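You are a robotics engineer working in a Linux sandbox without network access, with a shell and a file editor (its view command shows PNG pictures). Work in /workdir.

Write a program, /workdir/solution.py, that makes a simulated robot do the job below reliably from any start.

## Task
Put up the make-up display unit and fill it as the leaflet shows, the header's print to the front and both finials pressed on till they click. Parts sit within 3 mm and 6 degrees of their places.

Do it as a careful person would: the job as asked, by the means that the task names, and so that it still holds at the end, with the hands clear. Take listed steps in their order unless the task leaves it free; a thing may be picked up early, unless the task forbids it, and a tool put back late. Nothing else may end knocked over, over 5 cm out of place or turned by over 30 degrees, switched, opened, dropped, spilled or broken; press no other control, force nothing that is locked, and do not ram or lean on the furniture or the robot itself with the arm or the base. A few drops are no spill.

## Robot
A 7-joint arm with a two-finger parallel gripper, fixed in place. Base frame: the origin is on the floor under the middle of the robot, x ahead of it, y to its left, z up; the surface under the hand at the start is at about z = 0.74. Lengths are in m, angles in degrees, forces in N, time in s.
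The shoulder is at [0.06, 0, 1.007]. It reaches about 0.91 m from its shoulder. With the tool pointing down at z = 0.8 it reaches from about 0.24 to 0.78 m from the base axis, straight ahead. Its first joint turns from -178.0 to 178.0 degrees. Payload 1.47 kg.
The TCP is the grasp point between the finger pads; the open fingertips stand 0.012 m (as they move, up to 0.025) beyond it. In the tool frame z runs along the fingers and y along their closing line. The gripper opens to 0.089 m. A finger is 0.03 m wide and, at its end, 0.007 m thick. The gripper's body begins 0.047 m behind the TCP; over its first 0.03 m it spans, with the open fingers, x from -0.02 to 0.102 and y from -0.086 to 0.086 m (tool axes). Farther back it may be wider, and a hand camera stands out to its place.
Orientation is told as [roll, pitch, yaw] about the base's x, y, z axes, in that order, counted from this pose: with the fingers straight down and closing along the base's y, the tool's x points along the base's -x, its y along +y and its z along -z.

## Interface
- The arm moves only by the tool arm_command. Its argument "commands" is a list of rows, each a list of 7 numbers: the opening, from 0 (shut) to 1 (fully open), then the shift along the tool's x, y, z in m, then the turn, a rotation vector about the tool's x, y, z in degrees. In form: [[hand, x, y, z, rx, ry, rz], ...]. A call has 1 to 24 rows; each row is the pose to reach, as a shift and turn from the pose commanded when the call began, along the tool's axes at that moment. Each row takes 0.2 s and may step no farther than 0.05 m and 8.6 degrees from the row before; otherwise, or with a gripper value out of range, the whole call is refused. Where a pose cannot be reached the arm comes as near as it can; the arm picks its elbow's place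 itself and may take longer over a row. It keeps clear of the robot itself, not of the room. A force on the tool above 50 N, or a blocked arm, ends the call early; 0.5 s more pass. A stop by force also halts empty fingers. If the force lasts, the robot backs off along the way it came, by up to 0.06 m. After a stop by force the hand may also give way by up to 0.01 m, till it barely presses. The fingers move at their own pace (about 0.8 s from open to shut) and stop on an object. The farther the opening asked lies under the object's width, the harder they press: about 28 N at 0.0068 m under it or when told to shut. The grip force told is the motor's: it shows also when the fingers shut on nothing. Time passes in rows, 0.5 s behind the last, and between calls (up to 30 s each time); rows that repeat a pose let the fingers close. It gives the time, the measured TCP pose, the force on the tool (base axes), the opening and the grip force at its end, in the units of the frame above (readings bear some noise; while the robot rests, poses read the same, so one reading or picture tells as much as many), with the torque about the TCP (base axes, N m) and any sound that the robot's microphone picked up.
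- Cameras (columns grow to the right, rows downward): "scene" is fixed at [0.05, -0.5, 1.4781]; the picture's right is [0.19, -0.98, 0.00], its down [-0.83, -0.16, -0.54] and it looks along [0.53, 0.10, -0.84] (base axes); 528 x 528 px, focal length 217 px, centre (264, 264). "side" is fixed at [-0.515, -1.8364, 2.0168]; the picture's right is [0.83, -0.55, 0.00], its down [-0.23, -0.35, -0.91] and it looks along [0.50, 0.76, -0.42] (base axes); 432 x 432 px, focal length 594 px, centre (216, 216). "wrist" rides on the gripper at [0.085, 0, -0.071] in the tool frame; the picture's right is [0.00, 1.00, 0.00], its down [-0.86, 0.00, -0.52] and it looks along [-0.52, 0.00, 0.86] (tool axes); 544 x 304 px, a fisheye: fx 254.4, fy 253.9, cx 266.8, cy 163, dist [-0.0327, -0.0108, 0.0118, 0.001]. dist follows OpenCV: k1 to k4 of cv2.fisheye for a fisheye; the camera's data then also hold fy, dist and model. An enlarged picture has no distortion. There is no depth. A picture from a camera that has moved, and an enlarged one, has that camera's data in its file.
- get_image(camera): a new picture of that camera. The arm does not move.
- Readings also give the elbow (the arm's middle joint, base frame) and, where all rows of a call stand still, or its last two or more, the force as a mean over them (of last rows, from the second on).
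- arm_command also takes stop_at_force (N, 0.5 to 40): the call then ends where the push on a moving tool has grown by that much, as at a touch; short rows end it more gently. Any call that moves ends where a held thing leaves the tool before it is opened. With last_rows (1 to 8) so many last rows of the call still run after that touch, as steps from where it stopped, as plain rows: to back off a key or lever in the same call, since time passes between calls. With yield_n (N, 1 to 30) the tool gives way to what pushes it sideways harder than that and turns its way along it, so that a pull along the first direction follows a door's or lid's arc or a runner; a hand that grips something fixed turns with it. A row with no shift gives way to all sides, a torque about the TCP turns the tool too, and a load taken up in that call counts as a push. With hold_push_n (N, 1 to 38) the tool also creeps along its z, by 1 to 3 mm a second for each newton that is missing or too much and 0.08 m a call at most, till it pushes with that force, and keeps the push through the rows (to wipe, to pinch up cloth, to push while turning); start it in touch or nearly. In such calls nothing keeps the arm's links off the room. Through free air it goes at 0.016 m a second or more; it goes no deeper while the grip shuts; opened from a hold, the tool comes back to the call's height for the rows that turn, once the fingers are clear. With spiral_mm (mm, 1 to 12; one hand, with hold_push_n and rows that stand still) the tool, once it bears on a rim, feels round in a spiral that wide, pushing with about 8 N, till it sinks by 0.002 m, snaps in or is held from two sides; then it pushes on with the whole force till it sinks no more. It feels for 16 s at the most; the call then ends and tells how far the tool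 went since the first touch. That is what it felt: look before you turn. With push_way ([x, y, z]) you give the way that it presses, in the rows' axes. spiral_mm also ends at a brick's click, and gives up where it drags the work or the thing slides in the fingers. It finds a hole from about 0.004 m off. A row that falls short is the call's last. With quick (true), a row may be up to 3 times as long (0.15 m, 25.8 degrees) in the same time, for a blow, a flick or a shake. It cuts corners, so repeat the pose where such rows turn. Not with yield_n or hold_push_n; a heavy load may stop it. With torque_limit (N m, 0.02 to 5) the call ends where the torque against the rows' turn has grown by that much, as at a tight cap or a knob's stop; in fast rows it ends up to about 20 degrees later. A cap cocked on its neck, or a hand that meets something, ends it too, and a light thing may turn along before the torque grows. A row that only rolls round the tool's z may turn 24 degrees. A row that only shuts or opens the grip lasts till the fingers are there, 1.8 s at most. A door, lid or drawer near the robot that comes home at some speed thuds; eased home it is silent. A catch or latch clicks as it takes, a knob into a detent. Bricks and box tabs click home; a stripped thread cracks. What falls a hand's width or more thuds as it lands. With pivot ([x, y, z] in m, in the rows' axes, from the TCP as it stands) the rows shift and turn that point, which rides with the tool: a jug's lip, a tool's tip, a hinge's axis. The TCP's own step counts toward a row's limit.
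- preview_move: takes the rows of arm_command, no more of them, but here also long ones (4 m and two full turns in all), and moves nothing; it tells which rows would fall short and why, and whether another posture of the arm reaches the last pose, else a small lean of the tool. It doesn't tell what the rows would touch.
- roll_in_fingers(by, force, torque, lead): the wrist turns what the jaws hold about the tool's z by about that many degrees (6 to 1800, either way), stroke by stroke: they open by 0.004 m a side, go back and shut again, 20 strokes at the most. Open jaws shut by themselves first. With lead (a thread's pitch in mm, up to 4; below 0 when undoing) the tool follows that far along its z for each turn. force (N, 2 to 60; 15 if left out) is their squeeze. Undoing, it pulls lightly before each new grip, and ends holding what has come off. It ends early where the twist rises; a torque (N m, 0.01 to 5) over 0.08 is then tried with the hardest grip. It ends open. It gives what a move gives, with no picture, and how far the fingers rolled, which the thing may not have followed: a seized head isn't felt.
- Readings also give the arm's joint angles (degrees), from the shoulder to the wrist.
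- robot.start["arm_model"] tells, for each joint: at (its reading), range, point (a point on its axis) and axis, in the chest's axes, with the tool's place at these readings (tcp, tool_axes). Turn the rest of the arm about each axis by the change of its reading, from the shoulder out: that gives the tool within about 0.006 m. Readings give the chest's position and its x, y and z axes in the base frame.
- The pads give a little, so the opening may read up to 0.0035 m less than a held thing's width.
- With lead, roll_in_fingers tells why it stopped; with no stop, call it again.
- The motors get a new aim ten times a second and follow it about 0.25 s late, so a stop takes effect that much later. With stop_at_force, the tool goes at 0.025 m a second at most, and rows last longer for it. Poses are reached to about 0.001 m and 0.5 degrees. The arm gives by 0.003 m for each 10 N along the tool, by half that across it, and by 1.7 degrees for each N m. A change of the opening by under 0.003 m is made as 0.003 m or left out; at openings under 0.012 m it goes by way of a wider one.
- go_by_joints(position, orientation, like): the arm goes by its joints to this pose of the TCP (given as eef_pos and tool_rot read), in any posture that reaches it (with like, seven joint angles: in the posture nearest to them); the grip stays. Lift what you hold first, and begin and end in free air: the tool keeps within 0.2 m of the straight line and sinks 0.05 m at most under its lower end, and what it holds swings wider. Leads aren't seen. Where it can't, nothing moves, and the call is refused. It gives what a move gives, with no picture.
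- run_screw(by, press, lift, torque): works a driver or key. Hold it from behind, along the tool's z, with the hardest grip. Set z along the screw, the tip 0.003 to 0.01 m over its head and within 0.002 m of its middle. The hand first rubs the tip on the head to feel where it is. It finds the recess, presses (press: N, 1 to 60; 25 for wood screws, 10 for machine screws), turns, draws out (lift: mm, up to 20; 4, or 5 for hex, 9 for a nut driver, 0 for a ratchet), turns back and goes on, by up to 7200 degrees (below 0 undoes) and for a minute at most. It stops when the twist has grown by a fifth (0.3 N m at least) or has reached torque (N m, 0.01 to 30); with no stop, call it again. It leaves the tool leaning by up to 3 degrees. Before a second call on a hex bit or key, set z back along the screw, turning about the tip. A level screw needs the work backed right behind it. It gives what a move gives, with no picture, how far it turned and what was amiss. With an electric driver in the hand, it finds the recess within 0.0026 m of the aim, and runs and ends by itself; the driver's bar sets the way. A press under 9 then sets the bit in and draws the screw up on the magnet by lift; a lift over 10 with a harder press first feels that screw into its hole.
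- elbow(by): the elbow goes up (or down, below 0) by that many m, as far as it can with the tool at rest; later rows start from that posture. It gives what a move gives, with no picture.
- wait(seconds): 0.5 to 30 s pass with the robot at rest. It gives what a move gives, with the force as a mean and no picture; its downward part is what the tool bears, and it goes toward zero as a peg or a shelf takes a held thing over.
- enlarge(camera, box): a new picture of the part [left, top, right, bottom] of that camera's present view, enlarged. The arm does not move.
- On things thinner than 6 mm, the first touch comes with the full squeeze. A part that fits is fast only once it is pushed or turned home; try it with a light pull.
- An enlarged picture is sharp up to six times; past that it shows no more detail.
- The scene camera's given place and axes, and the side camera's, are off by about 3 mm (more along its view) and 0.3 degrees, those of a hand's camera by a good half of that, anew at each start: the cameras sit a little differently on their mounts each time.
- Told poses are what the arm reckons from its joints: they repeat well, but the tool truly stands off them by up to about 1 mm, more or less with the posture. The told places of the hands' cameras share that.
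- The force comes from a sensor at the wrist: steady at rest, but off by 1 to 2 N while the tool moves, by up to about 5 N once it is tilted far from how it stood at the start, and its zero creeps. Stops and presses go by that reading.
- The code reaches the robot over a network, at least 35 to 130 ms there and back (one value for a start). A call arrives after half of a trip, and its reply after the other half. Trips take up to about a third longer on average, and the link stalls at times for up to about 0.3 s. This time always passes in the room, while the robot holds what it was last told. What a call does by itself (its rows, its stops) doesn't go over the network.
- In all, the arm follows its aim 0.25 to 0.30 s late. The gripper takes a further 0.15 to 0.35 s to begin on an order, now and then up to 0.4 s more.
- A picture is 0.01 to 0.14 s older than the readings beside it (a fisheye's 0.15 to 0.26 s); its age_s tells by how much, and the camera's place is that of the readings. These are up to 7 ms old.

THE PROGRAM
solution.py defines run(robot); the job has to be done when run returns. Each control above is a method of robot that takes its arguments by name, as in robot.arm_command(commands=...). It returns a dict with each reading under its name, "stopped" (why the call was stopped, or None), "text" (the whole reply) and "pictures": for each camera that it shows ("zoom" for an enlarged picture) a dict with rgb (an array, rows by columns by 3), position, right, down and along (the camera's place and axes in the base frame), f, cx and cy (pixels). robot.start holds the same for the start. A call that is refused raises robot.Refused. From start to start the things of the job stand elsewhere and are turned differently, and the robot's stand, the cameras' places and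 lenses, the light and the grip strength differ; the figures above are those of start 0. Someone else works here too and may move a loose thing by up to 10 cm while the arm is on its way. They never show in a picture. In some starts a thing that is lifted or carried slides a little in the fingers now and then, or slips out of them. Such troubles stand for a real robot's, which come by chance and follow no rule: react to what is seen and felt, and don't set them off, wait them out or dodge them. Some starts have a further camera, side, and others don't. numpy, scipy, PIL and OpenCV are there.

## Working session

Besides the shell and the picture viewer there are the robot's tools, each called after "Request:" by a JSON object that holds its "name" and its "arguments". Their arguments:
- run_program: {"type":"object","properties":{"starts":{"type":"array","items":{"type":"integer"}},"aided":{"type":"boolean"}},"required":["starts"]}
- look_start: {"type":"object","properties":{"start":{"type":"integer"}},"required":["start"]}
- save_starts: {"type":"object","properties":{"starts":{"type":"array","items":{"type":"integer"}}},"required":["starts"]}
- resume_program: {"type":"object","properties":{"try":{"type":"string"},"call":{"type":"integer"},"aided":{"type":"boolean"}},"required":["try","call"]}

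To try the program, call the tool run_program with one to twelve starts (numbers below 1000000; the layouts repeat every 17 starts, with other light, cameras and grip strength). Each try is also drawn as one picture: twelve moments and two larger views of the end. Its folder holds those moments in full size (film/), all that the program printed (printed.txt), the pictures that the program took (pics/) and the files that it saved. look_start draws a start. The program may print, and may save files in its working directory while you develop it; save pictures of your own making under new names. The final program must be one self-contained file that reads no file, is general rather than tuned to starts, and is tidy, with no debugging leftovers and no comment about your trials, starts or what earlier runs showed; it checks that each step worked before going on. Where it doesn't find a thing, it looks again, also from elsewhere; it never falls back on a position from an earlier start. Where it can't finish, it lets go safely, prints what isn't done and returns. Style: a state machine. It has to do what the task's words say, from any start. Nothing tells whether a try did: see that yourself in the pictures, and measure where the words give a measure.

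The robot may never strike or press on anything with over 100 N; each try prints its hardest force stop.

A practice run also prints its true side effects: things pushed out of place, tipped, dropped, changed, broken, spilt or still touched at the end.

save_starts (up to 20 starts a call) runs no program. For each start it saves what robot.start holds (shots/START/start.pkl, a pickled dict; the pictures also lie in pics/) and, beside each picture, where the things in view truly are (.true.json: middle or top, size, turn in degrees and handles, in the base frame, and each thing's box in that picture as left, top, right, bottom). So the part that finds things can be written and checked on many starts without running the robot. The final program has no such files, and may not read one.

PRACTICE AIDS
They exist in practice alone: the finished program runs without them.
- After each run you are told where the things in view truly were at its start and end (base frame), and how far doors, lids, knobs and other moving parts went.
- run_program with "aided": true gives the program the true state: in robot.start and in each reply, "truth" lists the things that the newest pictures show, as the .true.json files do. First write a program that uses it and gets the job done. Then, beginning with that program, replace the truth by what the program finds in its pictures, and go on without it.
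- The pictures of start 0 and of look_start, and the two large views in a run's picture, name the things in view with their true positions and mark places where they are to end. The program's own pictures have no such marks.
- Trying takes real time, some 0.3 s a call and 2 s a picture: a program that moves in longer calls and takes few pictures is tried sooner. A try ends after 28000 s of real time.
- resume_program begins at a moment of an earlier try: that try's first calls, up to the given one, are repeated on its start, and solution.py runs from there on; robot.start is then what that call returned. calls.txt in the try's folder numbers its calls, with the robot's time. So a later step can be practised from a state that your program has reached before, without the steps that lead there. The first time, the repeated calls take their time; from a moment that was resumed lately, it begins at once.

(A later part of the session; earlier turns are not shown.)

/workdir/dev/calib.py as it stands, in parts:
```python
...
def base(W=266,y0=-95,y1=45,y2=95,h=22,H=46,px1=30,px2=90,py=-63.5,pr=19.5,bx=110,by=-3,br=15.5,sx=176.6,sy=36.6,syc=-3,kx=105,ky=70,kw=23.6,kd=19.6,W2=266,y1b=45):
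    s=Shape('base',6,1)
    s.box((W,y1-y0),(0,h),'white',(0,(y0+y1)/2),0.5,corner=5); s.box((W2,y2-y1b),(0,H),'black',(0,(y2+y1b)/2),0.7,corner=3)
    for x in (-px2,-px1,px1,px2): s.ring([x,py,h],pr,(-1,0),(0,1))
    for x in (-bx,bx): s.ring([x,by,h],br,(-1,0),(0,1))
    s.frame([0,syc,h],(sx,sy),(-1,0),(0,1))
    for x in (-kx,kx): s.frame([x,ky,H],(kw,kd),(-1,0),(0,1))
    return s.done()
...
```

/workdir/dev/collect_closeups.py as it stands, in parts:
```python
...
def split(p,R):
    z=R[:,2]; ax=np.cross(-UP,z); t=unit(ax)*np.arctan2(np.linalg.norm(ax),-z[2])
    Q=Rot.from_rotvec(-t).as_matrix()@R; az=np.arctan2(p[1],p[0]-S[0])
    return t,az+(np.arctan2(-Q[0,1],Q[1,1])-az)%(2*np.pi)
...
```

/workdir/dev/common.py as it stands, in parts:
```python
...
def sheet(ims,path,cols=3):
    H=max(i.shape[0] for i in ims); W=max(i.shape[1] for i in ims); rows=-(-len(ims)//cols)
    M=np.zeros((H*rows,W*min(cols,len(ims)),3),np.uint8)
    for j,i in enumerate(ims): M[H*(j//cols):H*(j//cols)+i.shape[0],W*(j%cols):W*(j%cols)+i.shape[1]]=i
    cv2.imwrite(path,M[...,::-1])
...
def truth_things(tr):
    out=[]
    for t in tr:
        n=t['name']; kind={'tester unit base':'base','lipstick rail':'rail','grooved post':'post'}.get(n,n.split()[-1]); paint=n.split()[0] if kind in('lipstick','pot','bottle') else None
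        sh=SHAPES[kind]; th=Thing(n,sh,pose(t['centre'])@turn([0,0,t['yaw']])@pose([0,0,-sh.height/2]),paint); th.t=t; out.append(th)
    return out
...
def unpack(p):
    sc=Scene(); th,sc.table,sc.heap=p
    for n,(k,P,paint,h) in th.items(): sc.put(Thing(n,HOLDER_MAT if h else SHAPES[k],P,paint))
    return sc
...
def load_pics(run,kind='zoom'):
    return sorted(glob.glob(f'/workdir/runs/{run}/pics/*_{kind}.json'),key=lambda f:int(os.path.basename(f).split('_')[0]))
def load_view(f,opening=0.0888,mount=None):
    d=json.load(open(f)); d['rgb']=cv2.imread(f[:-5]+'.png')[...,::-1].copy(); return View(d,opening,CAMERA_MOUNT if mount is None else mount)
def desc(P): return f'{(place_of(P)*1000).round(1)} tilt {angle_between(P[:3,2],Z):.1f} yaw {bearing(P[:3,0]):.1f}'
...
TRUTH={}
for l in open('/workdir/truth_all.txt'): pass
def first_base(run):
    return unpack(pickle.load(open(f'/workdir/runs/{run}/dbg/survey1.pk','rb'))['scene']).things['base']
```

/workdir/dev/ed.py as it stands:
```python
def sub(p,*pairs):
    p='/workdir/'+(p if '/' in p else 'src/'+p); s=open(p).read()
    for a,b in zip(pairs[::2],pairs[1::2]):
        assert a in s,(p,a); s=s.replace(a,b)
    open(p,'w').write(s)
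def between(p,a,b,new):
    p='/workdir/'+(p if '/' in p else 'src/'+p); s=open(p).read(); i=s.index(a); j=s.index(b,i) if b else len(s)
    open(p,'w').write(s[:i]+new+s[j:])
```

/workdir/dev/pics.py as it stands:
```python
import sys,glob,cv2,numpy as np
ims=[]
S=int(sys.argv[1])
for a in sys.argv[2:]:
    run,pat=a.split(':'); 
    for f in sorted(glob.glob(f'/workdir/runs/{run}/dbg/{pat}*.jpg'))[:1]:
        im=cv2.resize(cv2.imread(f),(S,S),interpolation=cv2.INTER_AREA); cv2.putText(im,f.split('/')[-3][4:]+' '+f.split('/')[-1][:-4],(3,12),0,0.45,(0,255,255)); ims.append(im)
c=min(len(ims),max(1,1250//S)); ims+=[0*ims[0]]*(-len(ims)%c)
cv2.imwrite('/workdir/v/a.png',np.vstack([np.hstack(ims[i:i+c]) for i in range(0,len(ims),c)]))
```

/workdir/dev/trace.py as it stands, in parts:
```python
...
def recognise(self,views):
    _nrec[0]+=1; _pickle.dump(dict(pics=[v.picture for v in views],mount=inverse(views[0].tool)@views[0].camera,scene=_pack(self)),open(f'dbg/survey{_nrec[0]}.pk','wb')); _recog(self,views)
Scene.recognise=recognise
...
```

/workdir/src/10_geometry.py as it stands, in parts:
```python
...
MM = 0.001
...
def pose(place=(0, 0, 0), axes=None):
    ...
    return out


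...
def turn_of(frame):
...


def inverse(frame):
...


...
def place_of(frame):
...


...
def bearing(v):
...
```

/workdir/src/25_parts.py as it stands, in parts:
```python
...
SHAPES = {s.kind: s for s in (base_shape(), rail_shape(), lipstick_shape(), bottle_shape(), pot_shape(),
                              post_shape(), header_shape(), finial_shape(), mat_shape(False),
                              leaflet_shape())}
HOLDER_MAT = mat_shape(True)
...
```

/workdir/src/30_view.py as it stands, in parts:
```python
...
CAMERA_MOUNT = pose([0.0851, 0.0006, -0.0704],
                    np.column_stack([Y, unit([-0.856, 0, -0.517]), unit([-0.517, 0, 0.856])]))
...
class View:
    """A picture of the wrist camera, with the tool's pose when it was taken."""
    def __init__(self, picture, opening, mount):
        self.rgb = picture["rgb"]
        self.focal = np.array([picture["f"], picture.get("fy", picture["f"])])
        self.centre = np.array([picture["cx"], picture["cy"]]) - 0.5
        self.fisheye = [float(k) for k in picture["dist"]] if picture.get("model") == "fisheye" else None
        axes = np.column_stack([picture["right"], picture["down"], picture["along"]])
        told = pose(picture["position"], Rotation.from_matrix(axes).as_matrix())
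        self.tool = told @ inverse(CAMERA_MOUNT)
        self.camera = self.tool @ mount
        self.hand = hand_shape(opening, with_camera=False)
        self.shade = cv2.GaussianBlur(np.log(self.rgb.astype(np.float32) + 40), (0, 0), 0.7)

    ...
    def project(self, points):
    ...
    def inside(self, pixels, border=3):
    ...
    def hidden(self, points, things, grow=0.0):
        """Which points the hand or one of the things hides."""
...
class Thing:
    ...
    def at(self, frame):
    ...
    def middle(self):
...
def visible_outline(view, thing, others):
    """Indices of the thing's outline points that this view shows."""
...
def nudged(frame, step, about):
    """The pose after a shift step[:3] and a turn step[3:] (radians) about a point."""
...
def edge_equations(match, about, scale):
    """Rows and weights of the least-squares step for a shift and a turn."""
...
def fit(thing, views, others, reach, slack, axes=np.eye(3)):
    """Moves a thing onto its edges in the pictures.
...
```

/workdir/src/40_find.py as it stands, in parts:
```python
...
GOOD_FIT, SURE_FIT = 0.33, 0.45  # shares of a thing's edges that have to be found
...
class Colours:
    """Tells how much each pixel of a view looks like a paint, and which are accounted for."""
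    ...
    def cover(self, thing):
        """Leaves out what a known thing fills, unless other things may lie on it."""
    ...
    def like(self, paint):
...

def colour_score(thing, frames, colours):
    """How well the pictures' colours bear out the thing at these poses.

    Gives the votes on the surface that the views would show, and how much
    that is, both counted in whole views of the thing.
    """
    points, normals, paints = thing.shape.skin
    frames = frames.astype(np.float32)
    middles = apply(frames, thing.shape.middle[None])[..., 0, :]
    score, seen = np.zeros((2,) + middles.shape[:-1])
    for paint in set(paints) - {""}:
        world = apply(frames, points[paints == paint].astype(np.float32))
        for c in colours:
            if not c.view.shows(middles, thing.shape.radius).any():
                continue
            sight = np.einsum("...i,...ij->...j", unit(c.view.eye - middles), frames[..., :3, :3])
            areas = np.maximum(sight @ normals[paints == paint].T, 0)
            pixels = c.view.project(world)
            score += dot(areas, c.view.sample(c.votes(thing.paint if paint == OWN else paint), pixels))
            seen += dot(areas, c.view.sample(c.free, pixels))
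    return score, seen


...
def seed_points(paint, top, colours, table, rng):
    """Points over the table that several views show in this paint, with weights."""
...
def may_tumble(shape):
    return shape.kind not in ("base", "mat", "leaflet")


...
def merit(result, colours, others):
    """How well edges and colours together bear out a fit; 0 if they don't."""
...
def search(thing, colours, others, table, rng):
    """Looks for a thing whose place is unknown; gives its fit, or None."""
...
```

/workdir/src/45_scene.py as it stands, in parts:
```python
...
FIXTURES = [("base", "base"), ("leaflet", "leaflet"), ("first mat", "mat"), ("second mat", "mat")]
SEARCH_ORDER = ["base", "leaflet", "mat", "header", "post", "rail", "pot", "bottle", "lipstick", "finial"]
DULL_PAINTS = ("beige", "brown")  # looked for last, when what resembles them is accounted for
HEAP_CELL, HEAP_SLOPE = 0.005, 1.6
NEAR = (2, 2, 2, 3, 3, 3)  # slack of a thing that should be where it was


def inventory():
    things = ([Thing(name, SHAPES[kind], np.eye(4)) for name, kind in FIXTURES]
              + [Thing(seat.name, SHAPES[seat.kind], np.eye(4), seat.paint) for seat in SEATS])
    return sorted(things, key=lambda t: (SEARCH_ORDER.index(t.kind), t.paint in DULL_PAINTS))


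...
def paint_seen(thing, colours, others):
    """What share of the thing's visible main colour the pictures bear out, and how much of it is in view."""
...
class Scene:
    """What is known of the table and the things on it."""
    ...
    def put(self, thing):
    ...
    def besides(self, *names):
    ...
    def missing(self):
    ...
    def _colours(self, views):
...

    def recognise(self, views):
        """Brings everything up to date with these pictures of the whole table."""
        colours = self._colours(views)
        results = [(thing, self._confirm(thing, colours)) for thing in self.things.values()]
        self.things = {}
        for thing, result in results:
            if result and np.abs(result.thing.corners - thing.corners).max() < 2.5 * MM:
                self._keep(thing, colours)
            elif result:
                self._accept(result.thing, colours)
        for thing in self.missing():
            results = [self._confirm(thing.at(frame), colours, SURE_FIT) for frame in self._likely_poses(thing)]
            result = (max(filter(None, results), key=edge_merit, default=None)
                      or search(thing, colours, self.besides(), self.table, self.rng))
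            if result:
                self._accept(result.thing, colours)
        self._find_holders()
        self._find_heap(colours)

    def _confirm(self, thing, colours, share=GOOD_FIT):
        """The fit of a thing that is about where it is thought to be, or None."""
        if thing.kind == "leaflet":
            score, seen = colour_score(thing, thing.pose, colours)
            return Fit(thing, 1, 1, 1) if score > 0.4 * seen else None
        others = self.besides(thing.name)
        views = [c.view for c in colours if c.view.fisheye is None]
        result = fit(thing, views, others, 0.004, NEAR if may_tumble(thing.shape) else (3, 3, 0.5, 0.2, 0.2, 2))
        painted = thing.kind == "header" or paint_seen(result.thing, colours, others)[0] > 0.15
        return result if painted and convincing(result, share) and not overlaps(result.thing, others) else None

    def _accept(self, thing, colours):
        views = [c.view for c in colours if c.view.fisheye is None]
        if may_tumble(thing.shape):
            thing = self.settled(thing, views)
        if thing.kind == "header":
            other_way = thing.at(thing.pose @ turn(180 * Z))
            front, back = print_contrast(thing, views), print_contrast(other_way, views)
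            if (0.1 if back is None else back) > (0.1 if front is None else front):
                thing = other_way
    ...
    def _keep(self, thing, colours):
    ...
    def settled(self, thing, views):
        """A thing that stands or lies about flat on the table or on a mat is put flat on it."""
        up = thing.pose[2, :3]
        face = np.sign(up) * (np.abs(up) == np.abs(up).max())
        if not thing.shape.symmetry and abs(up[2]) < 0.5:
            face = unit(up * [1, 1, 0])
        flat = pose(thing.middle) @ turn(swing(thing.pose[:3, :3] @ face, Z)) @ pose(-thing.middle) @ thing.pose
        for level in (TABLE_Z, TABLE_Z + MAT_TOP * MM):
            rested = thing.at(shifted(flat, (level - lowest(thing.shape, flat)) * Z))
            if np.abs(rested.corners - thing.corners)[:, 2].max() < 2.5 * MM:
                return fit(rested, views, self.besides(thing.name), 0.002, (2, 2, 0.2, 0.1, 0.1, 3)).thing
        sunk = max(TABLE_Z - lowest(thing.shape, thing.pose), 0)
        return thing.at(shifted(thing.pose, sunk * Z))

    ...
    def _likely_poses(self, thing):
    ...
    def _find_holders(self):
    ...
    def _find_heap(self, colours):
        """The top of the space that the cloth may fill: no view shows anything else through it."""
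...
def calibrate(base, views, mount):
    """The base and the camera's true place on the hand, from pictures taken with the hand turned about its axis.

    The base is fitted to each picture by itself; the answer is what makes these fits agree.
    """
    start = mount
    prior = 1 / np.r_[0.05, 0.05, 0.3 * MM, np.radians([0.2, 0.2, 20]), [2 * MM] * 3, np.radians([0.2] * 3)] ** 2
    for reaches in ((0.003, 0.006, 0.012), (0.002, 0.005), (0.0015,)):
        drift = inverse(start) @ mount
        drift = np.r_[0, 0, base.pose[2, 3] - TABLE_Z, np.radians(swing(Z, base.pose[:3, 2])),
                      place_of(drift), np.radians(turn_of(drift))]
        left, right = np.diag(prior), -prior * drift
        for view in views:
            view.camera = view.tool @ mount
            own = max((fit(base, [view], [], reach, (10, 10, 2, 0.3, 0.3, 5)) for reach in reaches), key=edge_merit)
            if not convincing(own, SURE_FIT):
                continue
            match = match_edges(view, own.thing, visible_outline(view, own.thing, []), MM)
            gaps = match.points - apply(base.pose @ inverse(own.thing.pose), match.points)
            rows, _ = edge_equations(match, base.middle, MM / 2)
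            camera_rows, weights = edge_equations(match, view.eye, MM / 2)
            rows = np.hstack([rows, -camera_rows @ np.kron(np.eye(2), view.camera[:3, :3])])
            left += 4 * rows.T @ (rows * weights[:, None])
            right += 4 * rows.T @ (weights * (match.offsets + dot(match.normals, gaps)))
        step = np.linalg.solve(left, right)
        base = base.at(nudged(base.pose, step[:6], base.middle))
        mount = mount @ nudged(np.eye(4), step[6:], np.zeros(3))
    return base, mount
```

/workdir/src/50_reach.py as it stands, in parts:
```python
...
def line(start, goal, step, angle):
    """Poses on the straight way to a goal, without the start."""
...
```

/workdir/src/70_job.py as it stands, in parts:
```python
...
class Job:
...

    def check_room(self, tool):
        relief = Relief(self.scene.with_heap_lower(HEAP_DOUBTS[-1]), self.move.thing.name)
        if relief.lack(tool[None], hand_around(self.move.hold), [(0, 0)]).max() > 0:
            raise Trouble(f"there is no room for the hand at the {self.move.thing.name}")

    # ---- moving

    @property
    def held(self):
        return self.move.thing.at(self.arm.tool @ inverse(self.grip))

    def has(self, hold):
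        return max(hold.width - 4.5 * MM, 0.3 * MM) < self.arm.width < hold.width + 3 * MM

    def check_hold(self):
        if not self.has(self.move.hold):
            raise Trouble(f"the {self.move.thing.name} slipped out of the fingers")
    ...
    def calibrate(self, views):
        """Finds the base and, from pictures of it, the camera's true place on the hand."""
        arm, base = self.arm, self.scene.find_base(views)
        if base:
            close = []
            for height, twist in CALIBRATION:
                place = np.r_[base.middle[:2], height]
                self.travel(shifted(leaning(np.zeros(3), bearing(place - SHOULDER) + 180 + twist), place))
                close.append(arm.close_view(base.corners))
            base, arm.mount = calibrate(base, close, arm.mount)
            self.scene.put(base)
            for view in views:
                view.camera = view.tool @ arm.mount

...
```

View /workdir/v/a.png

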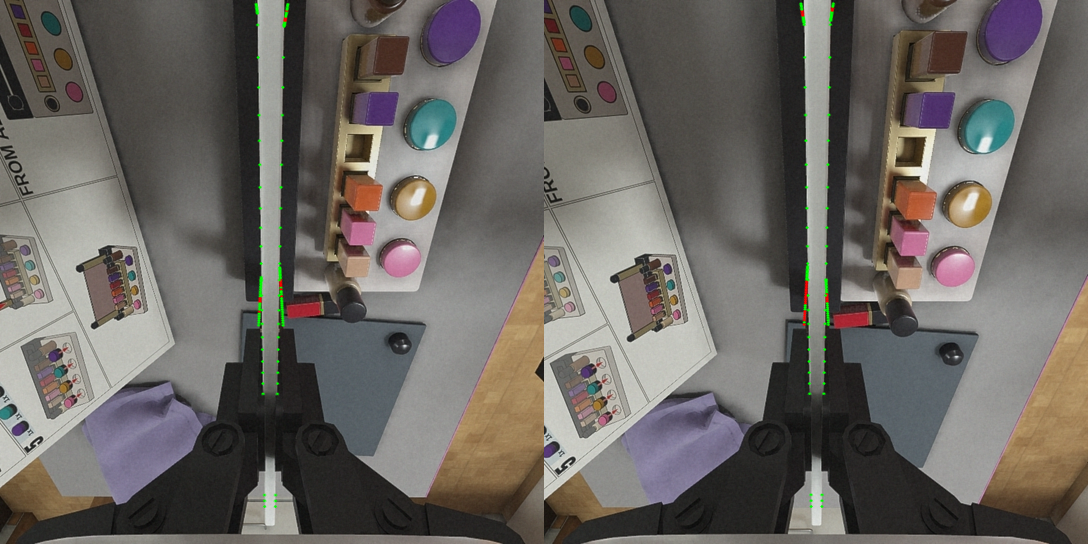

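```bash
cd /workdir && for s in 4 5 6; do echo "--- $s"; grep -n -e '!!' -e 'missing' runs/019_start$s/log.txt | cut -c1-130 | uniq -f1 | head -14; done; grep -n "pink pot" runs/019_start4/log.txt | grep -v == | head -8 | cut -c1-150; grep -A3 "^4 " truth_all.txt | head -0; ls runs/019_start4/dbg | grep pink_pot | head -3; grep -i -n "pink shadow" truth_all.txt | sed -n 5p | cut -c1-300
```

```text
--- 4
94:   mount [-0.82  0.5  -0.13] [0.09 0.16 0.11] cpu 53 missing ['right finial']
486:!! TROUBLE the pink pot isn't where it was
518:   mount [-0.82  0.5  -0.13] [0.09 0.16 0.11] cpu 6 missing ['right finial']
550:!! TROUBLE the pink pot isn't where it was
581:   mount [-0.82  0.5  -0.13] [0.09 0.16 0.11] cpu 6 missing ['right finial']
613:!! TROUBLE the pink pot isn't where it was
644:   mount [-0.82  0.5  -0.13] [0.09 0.16 0.11] cpu 6 missing ['right finial']
676:!! TROUBLE the pink pot isn't where it was
707:   mount [-0.82  0.5  -0.13] [0.09 0.16 0.11] cpu 5 missing ['right finial']
739:!! TROUBLE the pink pot isn't where it was
770:   mount [-0.82  0.5  -0.13] [0.09 0.16 0.11] cpu 5 missing ['right finial']
802:!! TROUBLE the pink pot isn't where it was
833:   mount [-0.82  0.5  -0.13] [0.09 0.16 0.11] cpu 5 missing ['right finial']
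865:!! TROUBLE the pink pot isn't where it was
--- 5
97:   mount [-1.34  0.16 -0.22] [-0.02 -0.03  0.03] cpu 52 missing ['right finial']
429:!! TROUBLE there is no room for the hand at the orange lipstick
469:   mount [-1.34  0.16 -0.22] [-0.02 -0.03  0.03] cpu 6 missing ['right finial']
903:   mount [-1.34  0.16 -0.22] [-0.02 -0.03  0.03] cpu 4 missing []
--- 6
48:   mount [-0.18 -0.88 -1.88] [-0.02 -0.16 -0.1 ] cpu 31 missing []
324:!! TROUBLE there is no room for the hand at the purple lipstick
364:   mount [-0.18 -0.88 -1.88] [-0.02 -0.16 -0.1 ] cpu 3 missing []
465:!! TROUBLE there is no room for the hand at the light bottle
478:!! TROUBLE the arm has no free way there
103:     pink pot [ 355.3 -435.5  740.1] tilt 0.0 yaw -62.2
477:   plan pink pot -> pink pot mark 8.8 lean 15 w 0.037 grip [-0.  6. 40.] q7 5/18 cpu 0.9
482:   locate pink pot [ 354.9 -432.9  740. ] tilt 0.0 yaw -62.2 moved [-0.4  2.6 -0.1] share 0.36/0.34/48
485:   locate pink pot [ 354.9 -432.9  740. ] tilt 0.0 yaw -62.2 moved [0. 0. 0.] share 0.26/0.25/48
486:!! TROUBLE the pink pot isn't where it was
526:     pink pot [ 354.9 -435.9  740. ] tilt 0.0 yaw -62.2
541:   plan pink pot -> pink pot mark 8.8 lean 15 w 0.037 grip [-0.  6. 40.] q7 5/18 cpu 0.5
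546:   locate pink pot [ 354.6 -432.9  740. ] tilt 0.0 yaw -62.2 moved [-0.3  3.  -0. ] share 0.37/0.35/48
0294_pink_pot.jpg
0296_pink_pot.jpg
0328_pink_pot.jpg
78:   pink shadow pot [0.356, -0.435, 0.758] [0.037, 0.037, 0.025] 124.0 19 [0.737, 0.778] 
```

```bash
cd /workdir && cat dev/cal5.py; sed -n 70,88p truth_all.txt | cut -c1-120; python3 dev/pics.py 400 019_start4:0294 019_start4:0296
```

```text
exec(open('/workdir/dev/common.py').read())
for run in sys.argv[1:]:
    fs=load_pics(run); vs=[load_view(f) for f in fs[9:15]]; t0=time.time(); b0=first_base(run)
    base,m=calibrate(b0,vs,CAMERA_MOUNT); print(run,desc(b0.pose),'->',desc(base.pose),mdesc(m),'%.1fs'%(time.time()-t0))
    out=[]
    for v in vs+[load_view(f) for f in fs[:9]]:
        v.camera=v.tool@m; r=fit(base,[v],[],.002,(5,5,.3,.2,.2,5))
        if r.amount>100: out.append('%.1f,%.1f(%.2f)'%(*((r.thing.middle-base.middle)*1000)[:2],r.share))
    print('    ',' '.join(out))
   tester unit base [0.435, -0.079, 0.763] [0.266, 0.19, 0.046] 5.0 0 [0.74, 0.786] 
   lipstick rail [0.371, 0.23, 0.764] [0.175, 0.035, 0.032] 135.0 0 [0.748, 0.78] 
   beige tester lipstick [0.512, 0.258, 0.785] [0.019, 0.019, 0.074] -129.0 0 [0.748, 0.822] 
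   pink tester lipstick [0.557, 0.101, 0.785] [0.019, 0.019, 0.074] -33.0 0 [0.748, 0.822] 
   orange tester lipstick [0.512, 0.213, 0.785] [0.019, 0.019, 0.074] -37.0 0 [0.748, 0.822] 
   red tester lipstick [0.507, 0.098, 0.785] [0.019, 0.019, 0.074] 32.0 0 [0.748, 0.822] 
   purple tester lipstick [0.633, 0.278, 0.751] [0.019, 0.019, 0.074] -118.0 90 [0.74, 0.763] 
   brown tester lipstick [0.566, 0.426, 0.749] [0.019, 0.019, 0.074] -1.0 90 [0.74, 0.759] 
   pink shadow pot [0.356, -0.435, 0.758] [0.037, 0.037, 0.025] 124.0 19 [0.737, 0.778] 
   gold shadow pot [0.432, -0.241, 0.76] [0.037, 0.037, 0.025] -44.0 0 [0.748, 0.773] 
   teal shadow pot [0.438, -0.466, 0.76] [0.037, 0.037, 0.025] -177.0 0 [0.748, 0.773] 
   purple shadow pot [0.368, -0.342, 0.76] [0.037, 0.037, 0.025] 9.0 0 [0.748, 0.773] 
   light foundation bottle [0.421, -0.348, 0.792] [0.029, 0.029, 0.088] 91.0 0 [0.748, 0.836] 
   dark foundation bottle [0.546, -0.272, 0.792] [0.029, 0.029, 0.088] -3.0 0 [0.748, 0.836] 
   grooved post [0.507, -0.26, 0.818] [0.022, 0.018, 0.141] -90.0 0 [0.748, 0.889] 
   grooved post [0.507, -0.46, 0.818] [0.022, 0.018, 0.141] -90.0 0 [0.748, 0.889] 
== 5 [0.3911, 0.0178, 1.0666] [0.0, 0.0, 0.0] [-0.0001, 0.0, 1.0069] ['scene', 'wrist', 'side'] [-0.1689 -1.0126  1.7675
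   tester unit base [0.54, -0.069, 0.763] [0.266, 0.19, 0.046] -93.0 0 [0.74, 0.786] 
   lipstick rail [0.468, 0.338, 0.764] [0.175, 0.035, 0.032] 95.0 0 [0.748, 0.78] 
```

View /workdir/v/a.png

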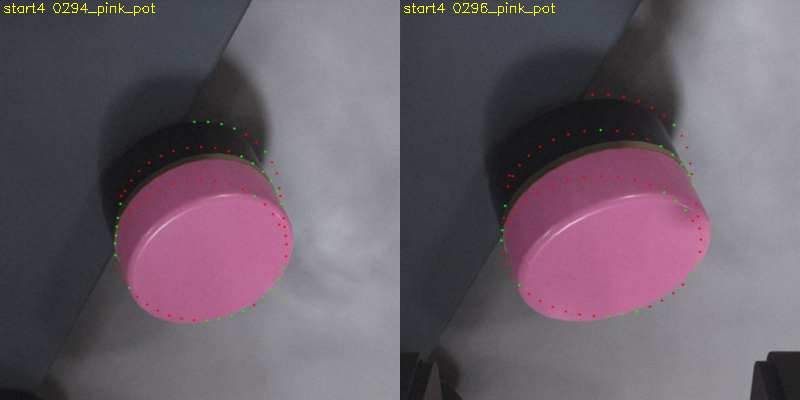

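```bash
cd /workdir && cat > dev/recal.py <<'EOF'
exec(open('/workdir/dev/common.py').read())
os.makedirs('/workdir/sv',exist_ok=True)
for run in sys.argv[1:]:
    fs=load_pics(run); vs=[load_view(f) for f in fs[9:15]]; base,m=calibrate(first_base(run),vs,CAMERA_MOUNT)
    d=pickle.load(open(f'/workdir/runs/{run}/dbg/survey1.pk','rb'))
    pickle.dump(dict(pics=d['pics'],mount=m,base=base.pose),open(f'/workdir/sv/{run.split("start")[1]}.pk','wb'))
EOF
cat >> dev/common.py <<'EOF'
def layout_truth(s):
    out=[];on=False
    for l in open('/workdir/truth_all.txt'):
        if l.startswith('=='): on=int(l.split()[1])==s%17; continue
        m=on and re.match(r'\s+(.*?) (\[.*?\]) (\[.*?\]) (\S+) (\S+)',l)
        if m: out.append(dict(name=m[1],centre=eval(m[2]),yaw=float(m[4]),tilt=float(m[5])))
    return out
def load_sv(s):
    d=pickle.load(open(f'/workdir/sv/{s}.pk','rb')); sc=Scene(); sc.put(Thing('base',SHAPES['base'],d['base']))
    return [View(p,0.0888,d['mount']) for p in d['pics']],sc
def pack(sc): return ({n:(t.kind,t.pose,t.paint,t.shape is HOLDER_MAT) for n,t in sc.things.items()},sc.table,sc.heap)
def sv_scene(s): return unpack(pickle.load(open(f'/workdir/sv/scene{s}.pkl','rb')))
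EOF
cat > dev/det2.py <<'EOF'
exec(open('/workdir/dev/common.py').read())
for s in map(int,sys.argv[1].split(',')):
    vs,sc=load_sv(s); th=truth_things(layout_truth(s)); t0=time.time()
    sc.recognise(vs); t1=time.time(); line=['**MISS '+t.name for t in sc.missing()]
    cols=[Colours(v,sc.grey) for v in vs]; zs=[v for v in vs if v.fisheye is None]
    for f in sc.things.values():
        m=[t for t in th if t.kind==f.kind and t.paint==f.paint]; note=''
        e=fit(f,zs,sc.besides(f.name),0.001,NEAR).share; c=paint_seen(f,cols,sc.besides(f.name))[0]
        if m:
            t=min(m,key=lambda t:np.linalg.norm(t.middle-f.middle)); d=np.linalg.norm(np.array(t.t['centre'])-f.middle)*1000
            if d>3.5 or abs(f.tilt-t.t['tilt'])>4: note+=f'**BAD d{d:.0f} tilt {f.tilt:.0f}/{t.t["tilt"]}'
        if f.kind=='header' and abs(bearing(f.pose[:3,0])+90)>15: note+=' **yaw %.0f'%bearing(f.pose[:3,0])
        if f.kind=='finial': note+=' %s t%.0f'%((place_of(f.pose)*1000).round().astype(int).tolist(),f.tilt)
        if f.kind!='leaflet' and (note or e<float(os.environ.get('E',.55)) or c<0.3): line.append(f'{f.name} {e:.2f}/{c:.2f}'+note)
    print(s,'%.0fs'%(t1-t0),'' if sum(t.shape is HOLDER_MAT for t in sc.besides())==1 else '**holders','; '.join(line),flush=True)
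    pickle.dump(pack(sc),open(f'/workdir/sv/scene{s}.pkl','wb'))
EOF
export OMP_NUM_THREADS=1; python3 dev/recal.py 019_start{1,2,3} & python3 dev/recal.py 019_start{4,5,6}; wait; python3 dev/det2.py 1,2,3 & python3 dev/det2.py 4,5,6; wait
```

```text
4 34s  **MISS right finial; base 0.47/0.62; second mat 0.43/0.64; header 0.55/0.14; left post 0.47/0.73; pink pot 0.46/0.76**BAD d4 tilt 3/19.0; gold pot 0.50/0.68**BAD d1 tilt 10/0.0; teal pot 0.49/0.82; purple pot 0.45/0.61; light bottle 0.52/0.77; dark bottle 0.36/0.60; red lipstick 0.54/0.72; brown lipstick 0.28/0.68**BAD d5 tilt 90/90.0; left finial 0.55/0.92 [434, 126, 748] t0
1 45s  second mat 0.42/0.81; header 0.53/0.45; left post 0.51/0.57; right post 0.27/1.00**BAD d575 tilt 94/0.0; rail 0.40/0.85**BAD d2 tilt 91/5.0; teal pot 0.50/0.83; purple pot 0.45/0.61; light bottle 0.54/0.82; dark bottle 0.41/0.61; left finial 0.60/0.86 [552, 107, 748] t0; right finial 0.59/0.90 [599, 98, 748] t0
5 29s  **MISS right finial; second mat 0.55/0.81; dark bottle 0.50/0.54; orange lipstick 0.44/0.47**BAD d38 tilt 87/90.0; red lipstick 0.41/0.76**BAD d3 tilt 59/64.0; purple lipstick 0.54/0.68; beige lipstick 0.48/0.86; left finial 0.60/0.90 [493, 130, 748] t0
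2 25s  rail 0.54/0.83; pink lipstick 0.54/0.89; red lipstick 0.55/0.72; left finial 0.49/0.92 [598, 65, 748] t0; right finial 0.51/0.91 [438, 92, 744] t2
6 28s  base 0.55/0.72; first mat 0.51/0.96; rail 0.54/0.78; dark bottle 0.52/0.63; pink lipstick 0.50/0.81; red lipstick 0.53/0.79; purple lipstick 0.53/0.70; beige lipstick 0.53/0.78; left finial 0.50/0.84 [558, 94, 748] t0; right finial 0.56/0.84 [504, 87, 748] t0
3 27s  second mat 0.51/0.77; left finial 0.64/0.91 [726, 152, 748] t0; right finial 0.68/0.90 [571, 155, 748] t0
```

```bash
cd /workdir && cat > /tmp/a.py <<'EOF'
exec(open('/workdir/dev/common.py').read())
for s in (1,4,5):
    vs,_=load_sv(s); sc=sv_scene(s); zs=[v for v in vs if v.fisheye is None]
    for i,v in enumerate(zs):
        out=[]
        for t in sc.besides('leaflet'):
            if t.kind in('finial',): continue
            j=fit(t,[v],sc.besides(t.name),0.001,(.01,)*6)
            if j.amount<25: continue
            r=fit(t,[v],sc.besides(t.name),0.003,(3,3,.01,.01,.01,.01)); d=(r.thing.middle-t.middle)*1000
            out.append((t.name,j.share,r.share,d[0],d[1]))
        a=np.array([o[1:] for o in out]); print(s,i,len(out),'joint %.2f own %.2f'%tuple(a[:,:2].mean(0)),'med',np.median(a[:,2:],0).round(1),'mad',np.median(abs(a[:,2:]-np.median(a[:,2:],0)),0).round(1))
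vs,_=load_sv(1); sc=sv_scene(1); zs=[v for v in vs if v.fisheye is None]
vs4,_=load_sv(4); zs4=[v for v in vs4 if v.fisheye is None]
sheet([zs[1].rgb,zs4[6].rgb],'/workdir/v/a.png',2)
EOF
python3 /tmp/a.py
```

```text
1 0 9 joint 0.60 own 0.66 med [0.1 0.1] mad [0.2 0.2]
1 1 8 joint 0.63 own 0.67 med [0.3 0. ] mad [0.1 0.4]
1 2 9 joint 0.52 own 0.65 med [ 0.2 -0.6] mad [0.2 0.3]
1 3 9 joint 0.50 own 0.64 med [ 1.  -0.4] mad [0.5 0.3]
1 4 11 joint 0.42 own 0.65 med [-0.1  1.3] mad [1.  0.6]
1 5 10 joint 0.23 own 0.63 med [-1.2 -2.4] mad [0.3 0.3]
1 6 10 joint 0.63 own 0.70 med [-0.2  0.2] mad [0.2 0.1]
1 7 10 joint 0.66 own 0.70 med [ 0.4 -0.1] mad [0.1 0.2]
1 8 12 joint 0.57 own 0.68 med [ 0.1 -0.3] mad [0.1 0.2]
4 0 10 joint 0.62 own 0.70 med [-0.   0.5] mad [0.1 0.6]
4 1 9 joint 0.61 own 0.71 med [-0.2  0.2] mad [0.4 0.2]
4 2 8 joint 0.61 own 0.65 med [ 0.  -0.3] mad [0.1 0.3]
4 3 6 joint 0.62 own 0.67 med [-0.1  0.1] mad [0.2 0.1]
4 4 9 joint 0.49 own 0.59 med [ 0.9 -0.5] mad [0.6 0.1]
4 5 10 joint 0.39 own 0.58 med [ 0.1 -1.2] mad [0.5 0.8]
4 6 11 joint 0.26 own 0.48 med [-0.7 -1.9] mad [0.7 0.5]
4 7 10 joint 0.60 own 0.69 med [-0.1 -0. ] mad [0.1 0.3]
4 8 13 joint 0.44 own 0.64 med [0.4 0.8] mad [0.2 0.5]
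5 0 14 joint 0.70 own 0.74 med [-0.   0.2] mad [0.1 0.2]
5 1 9 joint 0.57 own 0.68 med [-0.1  0.3] mad [0.4 0.2]
5 2 7 joint 0.62 own 0.72 med [ 0.4 -0.5] mad [0.2 0.2]
5 3 6 joint 0.44 own 0.72 med [0.7 0.2] mad [0.2 0.2]
5 4 9 joint 0.65 own 0.68 med [-0.1 -0.2] mad [0.1 0.2]
5 5 11 joint 0.28 own 0.75 med [-1.1 -1.8] mad [0.3 0.4]
5 6 11 joint 0.70 own 0.75 med [ 0.2 -0.2] mad [0.1 0.2]
5 7 11 joint 0.69 own 0.76 med [-0.2 -0.2] mad [0.1 0.2]
5 8 13 joint 0.50 own 0.74 med [-0.2  0.9] mad [0.3 0.4]
```

View /workdir/v/a.png

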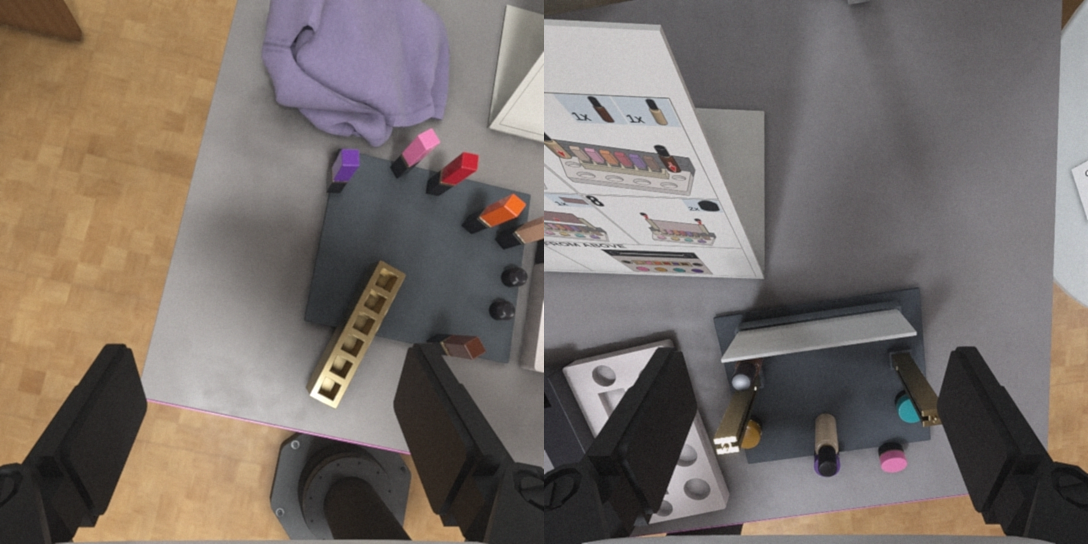

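```bash
cd /workdir && cat dev/ed.py && cat > /tmp/e.py <<'EOF'
exec(open('/workdir/dev/ed.py').read())
between('src/45_scene.py','    def recognise(self, views):','    def _confirm(','''    def recognise(self, views):
        """Brings everything up to date with these pictures of the whole table."""
        colours, old = self._colours(views), self.things
        self.things = {}
        for stage in (FIXTURE_KINDS, PART_KINDS):
            for thing in (t for t in old.values() if t.kind in stage):
                result = self._confirm(thing, colours, [t for t in old.values() if t is not thing])
                if result and np.abs(result.thing.corners - thing.corners).max() < 2.5 * MM:
                    self._keep(thing, colours)
                elif result:
                    self._accept(result.thing, colours)
            for look in (self._look_at_likely_places, self._search):
                for thing in self.missing():
                    result = thing.kind in stage and look(thing, colours)
                    if result:
                        self._accept(result.thing, colours)
            self._register(close_ones(colours), old)
        self._find_holders()
        self._find_heap(colours)

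    def _look_at_likely_places(self, thing, colours):
        results = [self._confirm(thing.at(frame), colours, self.besides(), SURE_FIT)
                   for frame in self._likely_poses(thing)]
        return max(filter(None, results), key=edge_merit, default=None)

    def _search(self, thing, colours):
        return search(thing, colours, self.besides(), self.table, self.rng)

    def _register(self, views, old):
        """The arm's pose is a little off in each picture; this makes them agree on the things found."""
        for _ in range(2):
            for view in views:
                register(view, self.besides("leaflet"))
            for thing in self.besides("leaflet"):
                if thing is not old.get(thing.name):
                    self.put(fit(thing, views, self.besides(thing.name), 0.002, FLAT).thing)

''')
sub('src/45_scene.py','def _confirm(self, thing, colours, share=GOOD_FIT):','def _confirm(self, thing, colours, others, share=GOOD_FIT):',
'''        others = self.besides(thing.name)
        views = [c.view for c in colours if c.view.fisheye is None]
        result = fit(thing, views, others,''','''        result = fit(thing, close_ones(colours), others,''',
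'''        views = [c.view for c in colours if c.view.fisheye is None]
        if may''','''        views = close_ones(colours)
        if may''',
'''SEARCH_ORDER = ["base", "leaflet", "mat", "header", "post", "rail", "pot", "bottle", "lipstick", "finial"]''',
'''FIXTURE_KINDS = ["base", "leaflet", "mat"]
PART_KINDS = ["header", "rail", "post", "pot", "bottle", "lipstick", "finial"]  # in the order of the search''',
'SEARCH_ORDER.index(t.kind)','(FIXTURE_KINDS + PART_KINDS).index(t.kind)',
'NEAR = (2, 2, 2, 3, 3, 3)  # slack of a thing that should be where it was','''NEAR = (2, 2, 2, 3, 3, 3)  # slack of a thing that should be where it was
FLAT = (2, 2, 0.2, 0.1, 0.1, 3)  # and of one that can only slide''',
'0.002, (2, 2, 0.2, 0.1, 0.1, 3))','0.002, FLAT)')
sub('src/40_find.py','''    views = [c.view for c in colours if c.view.fisheye is None]
''','''    views = close_ones(colours)
''','''def colour_score(''','''def close_ones(colours):
    """The enlarged views, which are the ones that are fit for edges."""
    return [c.view for c in colours if c.view.fisheye is None]


def colour_score(''','''shape.kind not in ("base", "mat", "leaflet")''','''shape.kind not in FIXTURE_KINDS''')
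s=open('src/30_view.py').read()
s+='''

def register(view, things):
    """Moves the camera from its told place to where the picture shows it to be among the things."""
    prior = 1 / np.r_[[MM] * 3, np.radians([0.15] * 3)] ** 2
    shown = [(t, visible_outline(view, t, [other for other in things if other is not t])) for t in things]
    for reach in 0.004 * 0.7 ** np.arange(5):
        drift = np.r_[view.eye - place_of(view.told), np.radians(turn_of(view.camera @ inverse(view.told)))]
        left, right = np.diag(prior), -prior * drift
        for match in (match_edges(view, thing, index, reach) for thing, index in shown if len(index) > 3):
            rows, weights = edge_equations(match, view.eye, reach / 2)
            left += rows.T @ (rows * weights[:, None])
            right -= rows.T @ (weights * match.offsets)
        view.camera = nudged(view.camera, np.linalg.solve(left, right), view.eye)
'''
s=s.replace('''        self.camera = self.tool @ mount
        self.hand''','''        self.mount_at(mount)
        self.hand''').replace('''    @property
    def eye(self):''','''    def mount_at(self, mount):
        self.camera = self.told = self.tool @ mount

    @property
    def eye(self):''').replace('''        told = pose(picture["position"], Rotation.from_matrix(axes).as_matrix())
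        self.tool = told @ inverse(CAMERA_MOUNT)''','''        self.tool = pose(picture["position"], Rotation.from_matrix(axes).as_matrix()) @ inverse(CAMERA_MOUNT)''')
open('src/30_view.py','w').write(s)
sub('src/45_scene.py','view.camera = view.tool @ mount','view.mount_at(mount)')
sub('src/70_job.py','view.camera = view.tool @ arm.mount','view.mount_at(arm.mount)')
EOF
python3 /tmp/e.py; sed -i 's/inverse(views\[0\].tool)@views\[0\].camera/inverse(views[0].tool)@views[0].told/' dev/trace.py; export OMP_NUM_THREADS=1;  python3 dev/det2.py 1,2,3 & python3 dev/det2.py 4,5,6; wait
```

```text
def sub(p,*pairs):
    p='/workdir/'+(p if '/' in p else 'src/'+p); s=open(p).read()
    for a,b in zip(pairs[::2],pairs[1::2]):
        assert a in s,(p,a); s=s.replace(a,b)
    open(p,'w').write(s)
def between(p,a,b,new):
    p='/workdir/'+(p if '/' in p else 'src/'+p); s=open(p).read(); i=s.index(a); j=s.index(b,i) if b else len(s)
    open(p,'w').write(s[:i]+new+s[j:])
4 30s  **MISS right finial; header 0.85/0.14; dark bottle 0.49/0.59; brown lipstick 0.44/0.68**BAD d4 tilt 90/90.0; left finial 0.72/0.90 [434, 126, 748] t0
1 32s  dark bottle 0.53/0.61; left finial 0.63/0.85 [552, 107, 748] t0; right finial 0.45/0.94 [592, 97, 759] t121
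2 30s  left finial 0.68/0.85 [438, 93, 748] t0; right finial 0.67/0.92 [598, 65, 748] t0
5 33s  **MISS right finial; dark bottle 0.54/0.56; orange lipstick 0.43/0.47**BAD d39 tilt 84/90.0; left finial 0.70/0.89 [493, 130, 748] t0
3 31s  left finial 0.72/0.94 [726, 152, 748] t0; right finial 0.79/0.90 [571, 155, 748] t0
6 31s  left finial 0.77/0.85 [558, 95, 748] t0; right finial 0.76/0.85 [504, 88, 748] t0
```

```bash
cd /workdir && cat > dev/crops.py <<'EOF'
exec(open('/workdir/dev/common.py').read())
# args: start:x,y,z[:radius]  -> crops of all zoom views that show the spot, with the scene's overlay
ims=[]; S=int(os.environ.get('S',150)); N=int(os.environ.get('N',5))
for a in sys.argv[1:]:
    s,p,*r=a.split(':'); r=float(r[0])/1000 if r else 0.035; p=np.array(eval(p))/1000.; vs,_=load_sv(s); sc=sv_scene(s); row=[]
    for v in sorted((v for v in vs if v.fisheye is None),key=lambda v:np.linalg.norm(v.eye-p)):
        c=v.project(p[None])[0]
        if v.inside(c[None],10)[0] and not v.hidden(p[None],[])[0] and len(row)<N:
            register(v,sc.besides('leaflet')); h=r*v.focal[0]/np.linalg.norm(v.eye-p); k=S/(2*h)
            im=cv2.warpAffine(v.rgb,np.array([[k,0,S/2-k*c[0]],[0,k,S/2-k*c[1]]]),(S,S),flags=cv2.INTER_CUBIC)
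            for t in sc.besides('leaflet'):
                if may_tumble(t.shape) and np.linalg.norm(t.middle-p)<0.08 and not os.environ.get('NO'):
                    idx=visible_outline(v,t,sc.besides(t.name))
                    if len(idx):
                        for q in v.project(match_edges(v,t,idx,.001).points): cv2.circle(im,tuple(int(x) for x in ((q-c)*k+S/2)*16),10,(0,255,0),-1,cv2.LINE_AA,4)
            row.append(im)
    ims+=row+[np.zeros((S,S,3),np.uint8)]*(N-len(row))
sheet(ims,'/workdir/v/a.png',N)
EOF
grep -A8 "^== 5" truth_all.txt | cut -c1-110 | grep -e orange -e red; S=170 python3 dev/crops.py 4:379,130,757 5:413,134,757 1:599,98,757 4:566,426,749:60 5:"$(grep -A8 '^== 5' truth_all.txt | grep orange | sed 's/[^[]*\[\([^]]*\)\].*/\1/' | awk -F, '{print $1*1000","$2*1000","$3*1000}')":65
```

```text
   orange tester lipstick [0.348, 0.173, 0.749] [0.019, 0.019, 0.074] 9.0 90 [0.74, 0.759] 
   red tester lipstick [0.672, 0.347, 0.768] [0.019, 0.019, 0.074] -81.0 64 [0.74, 0.796] 
```

View /workdir/v/a.png

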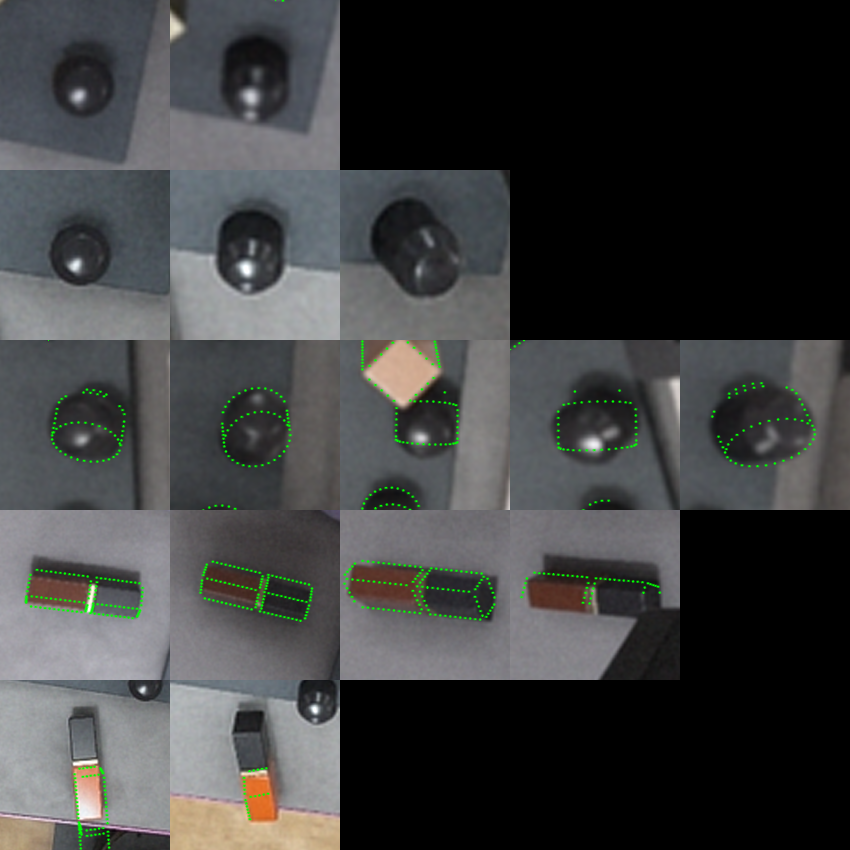

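```bash
cd /workdir && cat > /tmp/a.py <<'EOF'
exec(open('/workdir/dev/common.py').read())
ims=[]
for s,p in ((4,(379,130)),(5,(413,134))):
    vs,_=load_sv(s); sc=sv_scene(s); cols=sc._colours(vs)
    for v in close_ones(cols): register(v,sc.besides('leaflet'))
    for t in sc.besides():
        for c in cols: c.cover(t)
    t=Thing('f',SHAPES['finial'],pose([p[0]/1000,p[1]/1000,.748]))
    r=fit(t,close_ones(cols),sc.besides(),.004,NEAR); print(desc(r.thing.pose),r[1:],colour_score(r.thing,r.thing.pose,cols),merit(r,cols,sc.besides()))
    seeds,w=seed_points('spot',.07,cols,sc.table,sc.rng); near=np.linalg.norm(seeds-r.thing.middle,axis=1)<.015
    print(len(seeds),w.sum(),w[near].sum(),w[near].max(),w.max())
    H=np.histogram2d(seeds[:,0],seeds[:,1],bins=[np.arange(.25,.95,.01),np.arange(-.7,.66,.01)],weights=w)[0]
    ims.append(cv2.resize(cv2.applyColorMap((np.sqrt(H/H.max())*255).astype(np.uint8)[::-1,::-1],cv2.COLORMAP_TURBO)[...,::-1],None,fx=4,fy=4,interpolation=0))
    for c in cols:
        if c.view.fisheye is None and c.view.inside(c.view.project(r.thing.middle[None]))[0] and len(ims)%2: ims.append(cv2.resize((np.dstack([c.like('spot')*c.free]*3)*200+c.view.rgb*.2).astype(np.uint8),(400,400)))
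sheet(ims,'/workdir/v/a.png',2)
EOF
python3 /tmp/a.py
```

```text
[379.  131.3 748.2] tilt 0.9 yaw 0.0 (np.float64(0.7333562193764146), np.float64(0.7216233323295604), np.float64(94.89999999999999)) (np.float64(4.672845736607241), np.float64(6.554736087116901)) 249.1282840899853
143113 3004.3389 142.12262 0.2421676 0.30605873
[413.2 136.3 748. ] tilt 0.3 yaw 0.0 (np.float64(0.8030852689647694), np.float64(0.7828646669865793), np.float64(107.69999999999999)) (np.float64(6.271078583278772), np.float64(8.247936554592668)) 417.83922415648783
143050 4963.3 203.2945 0.25719392 0.2953497
```

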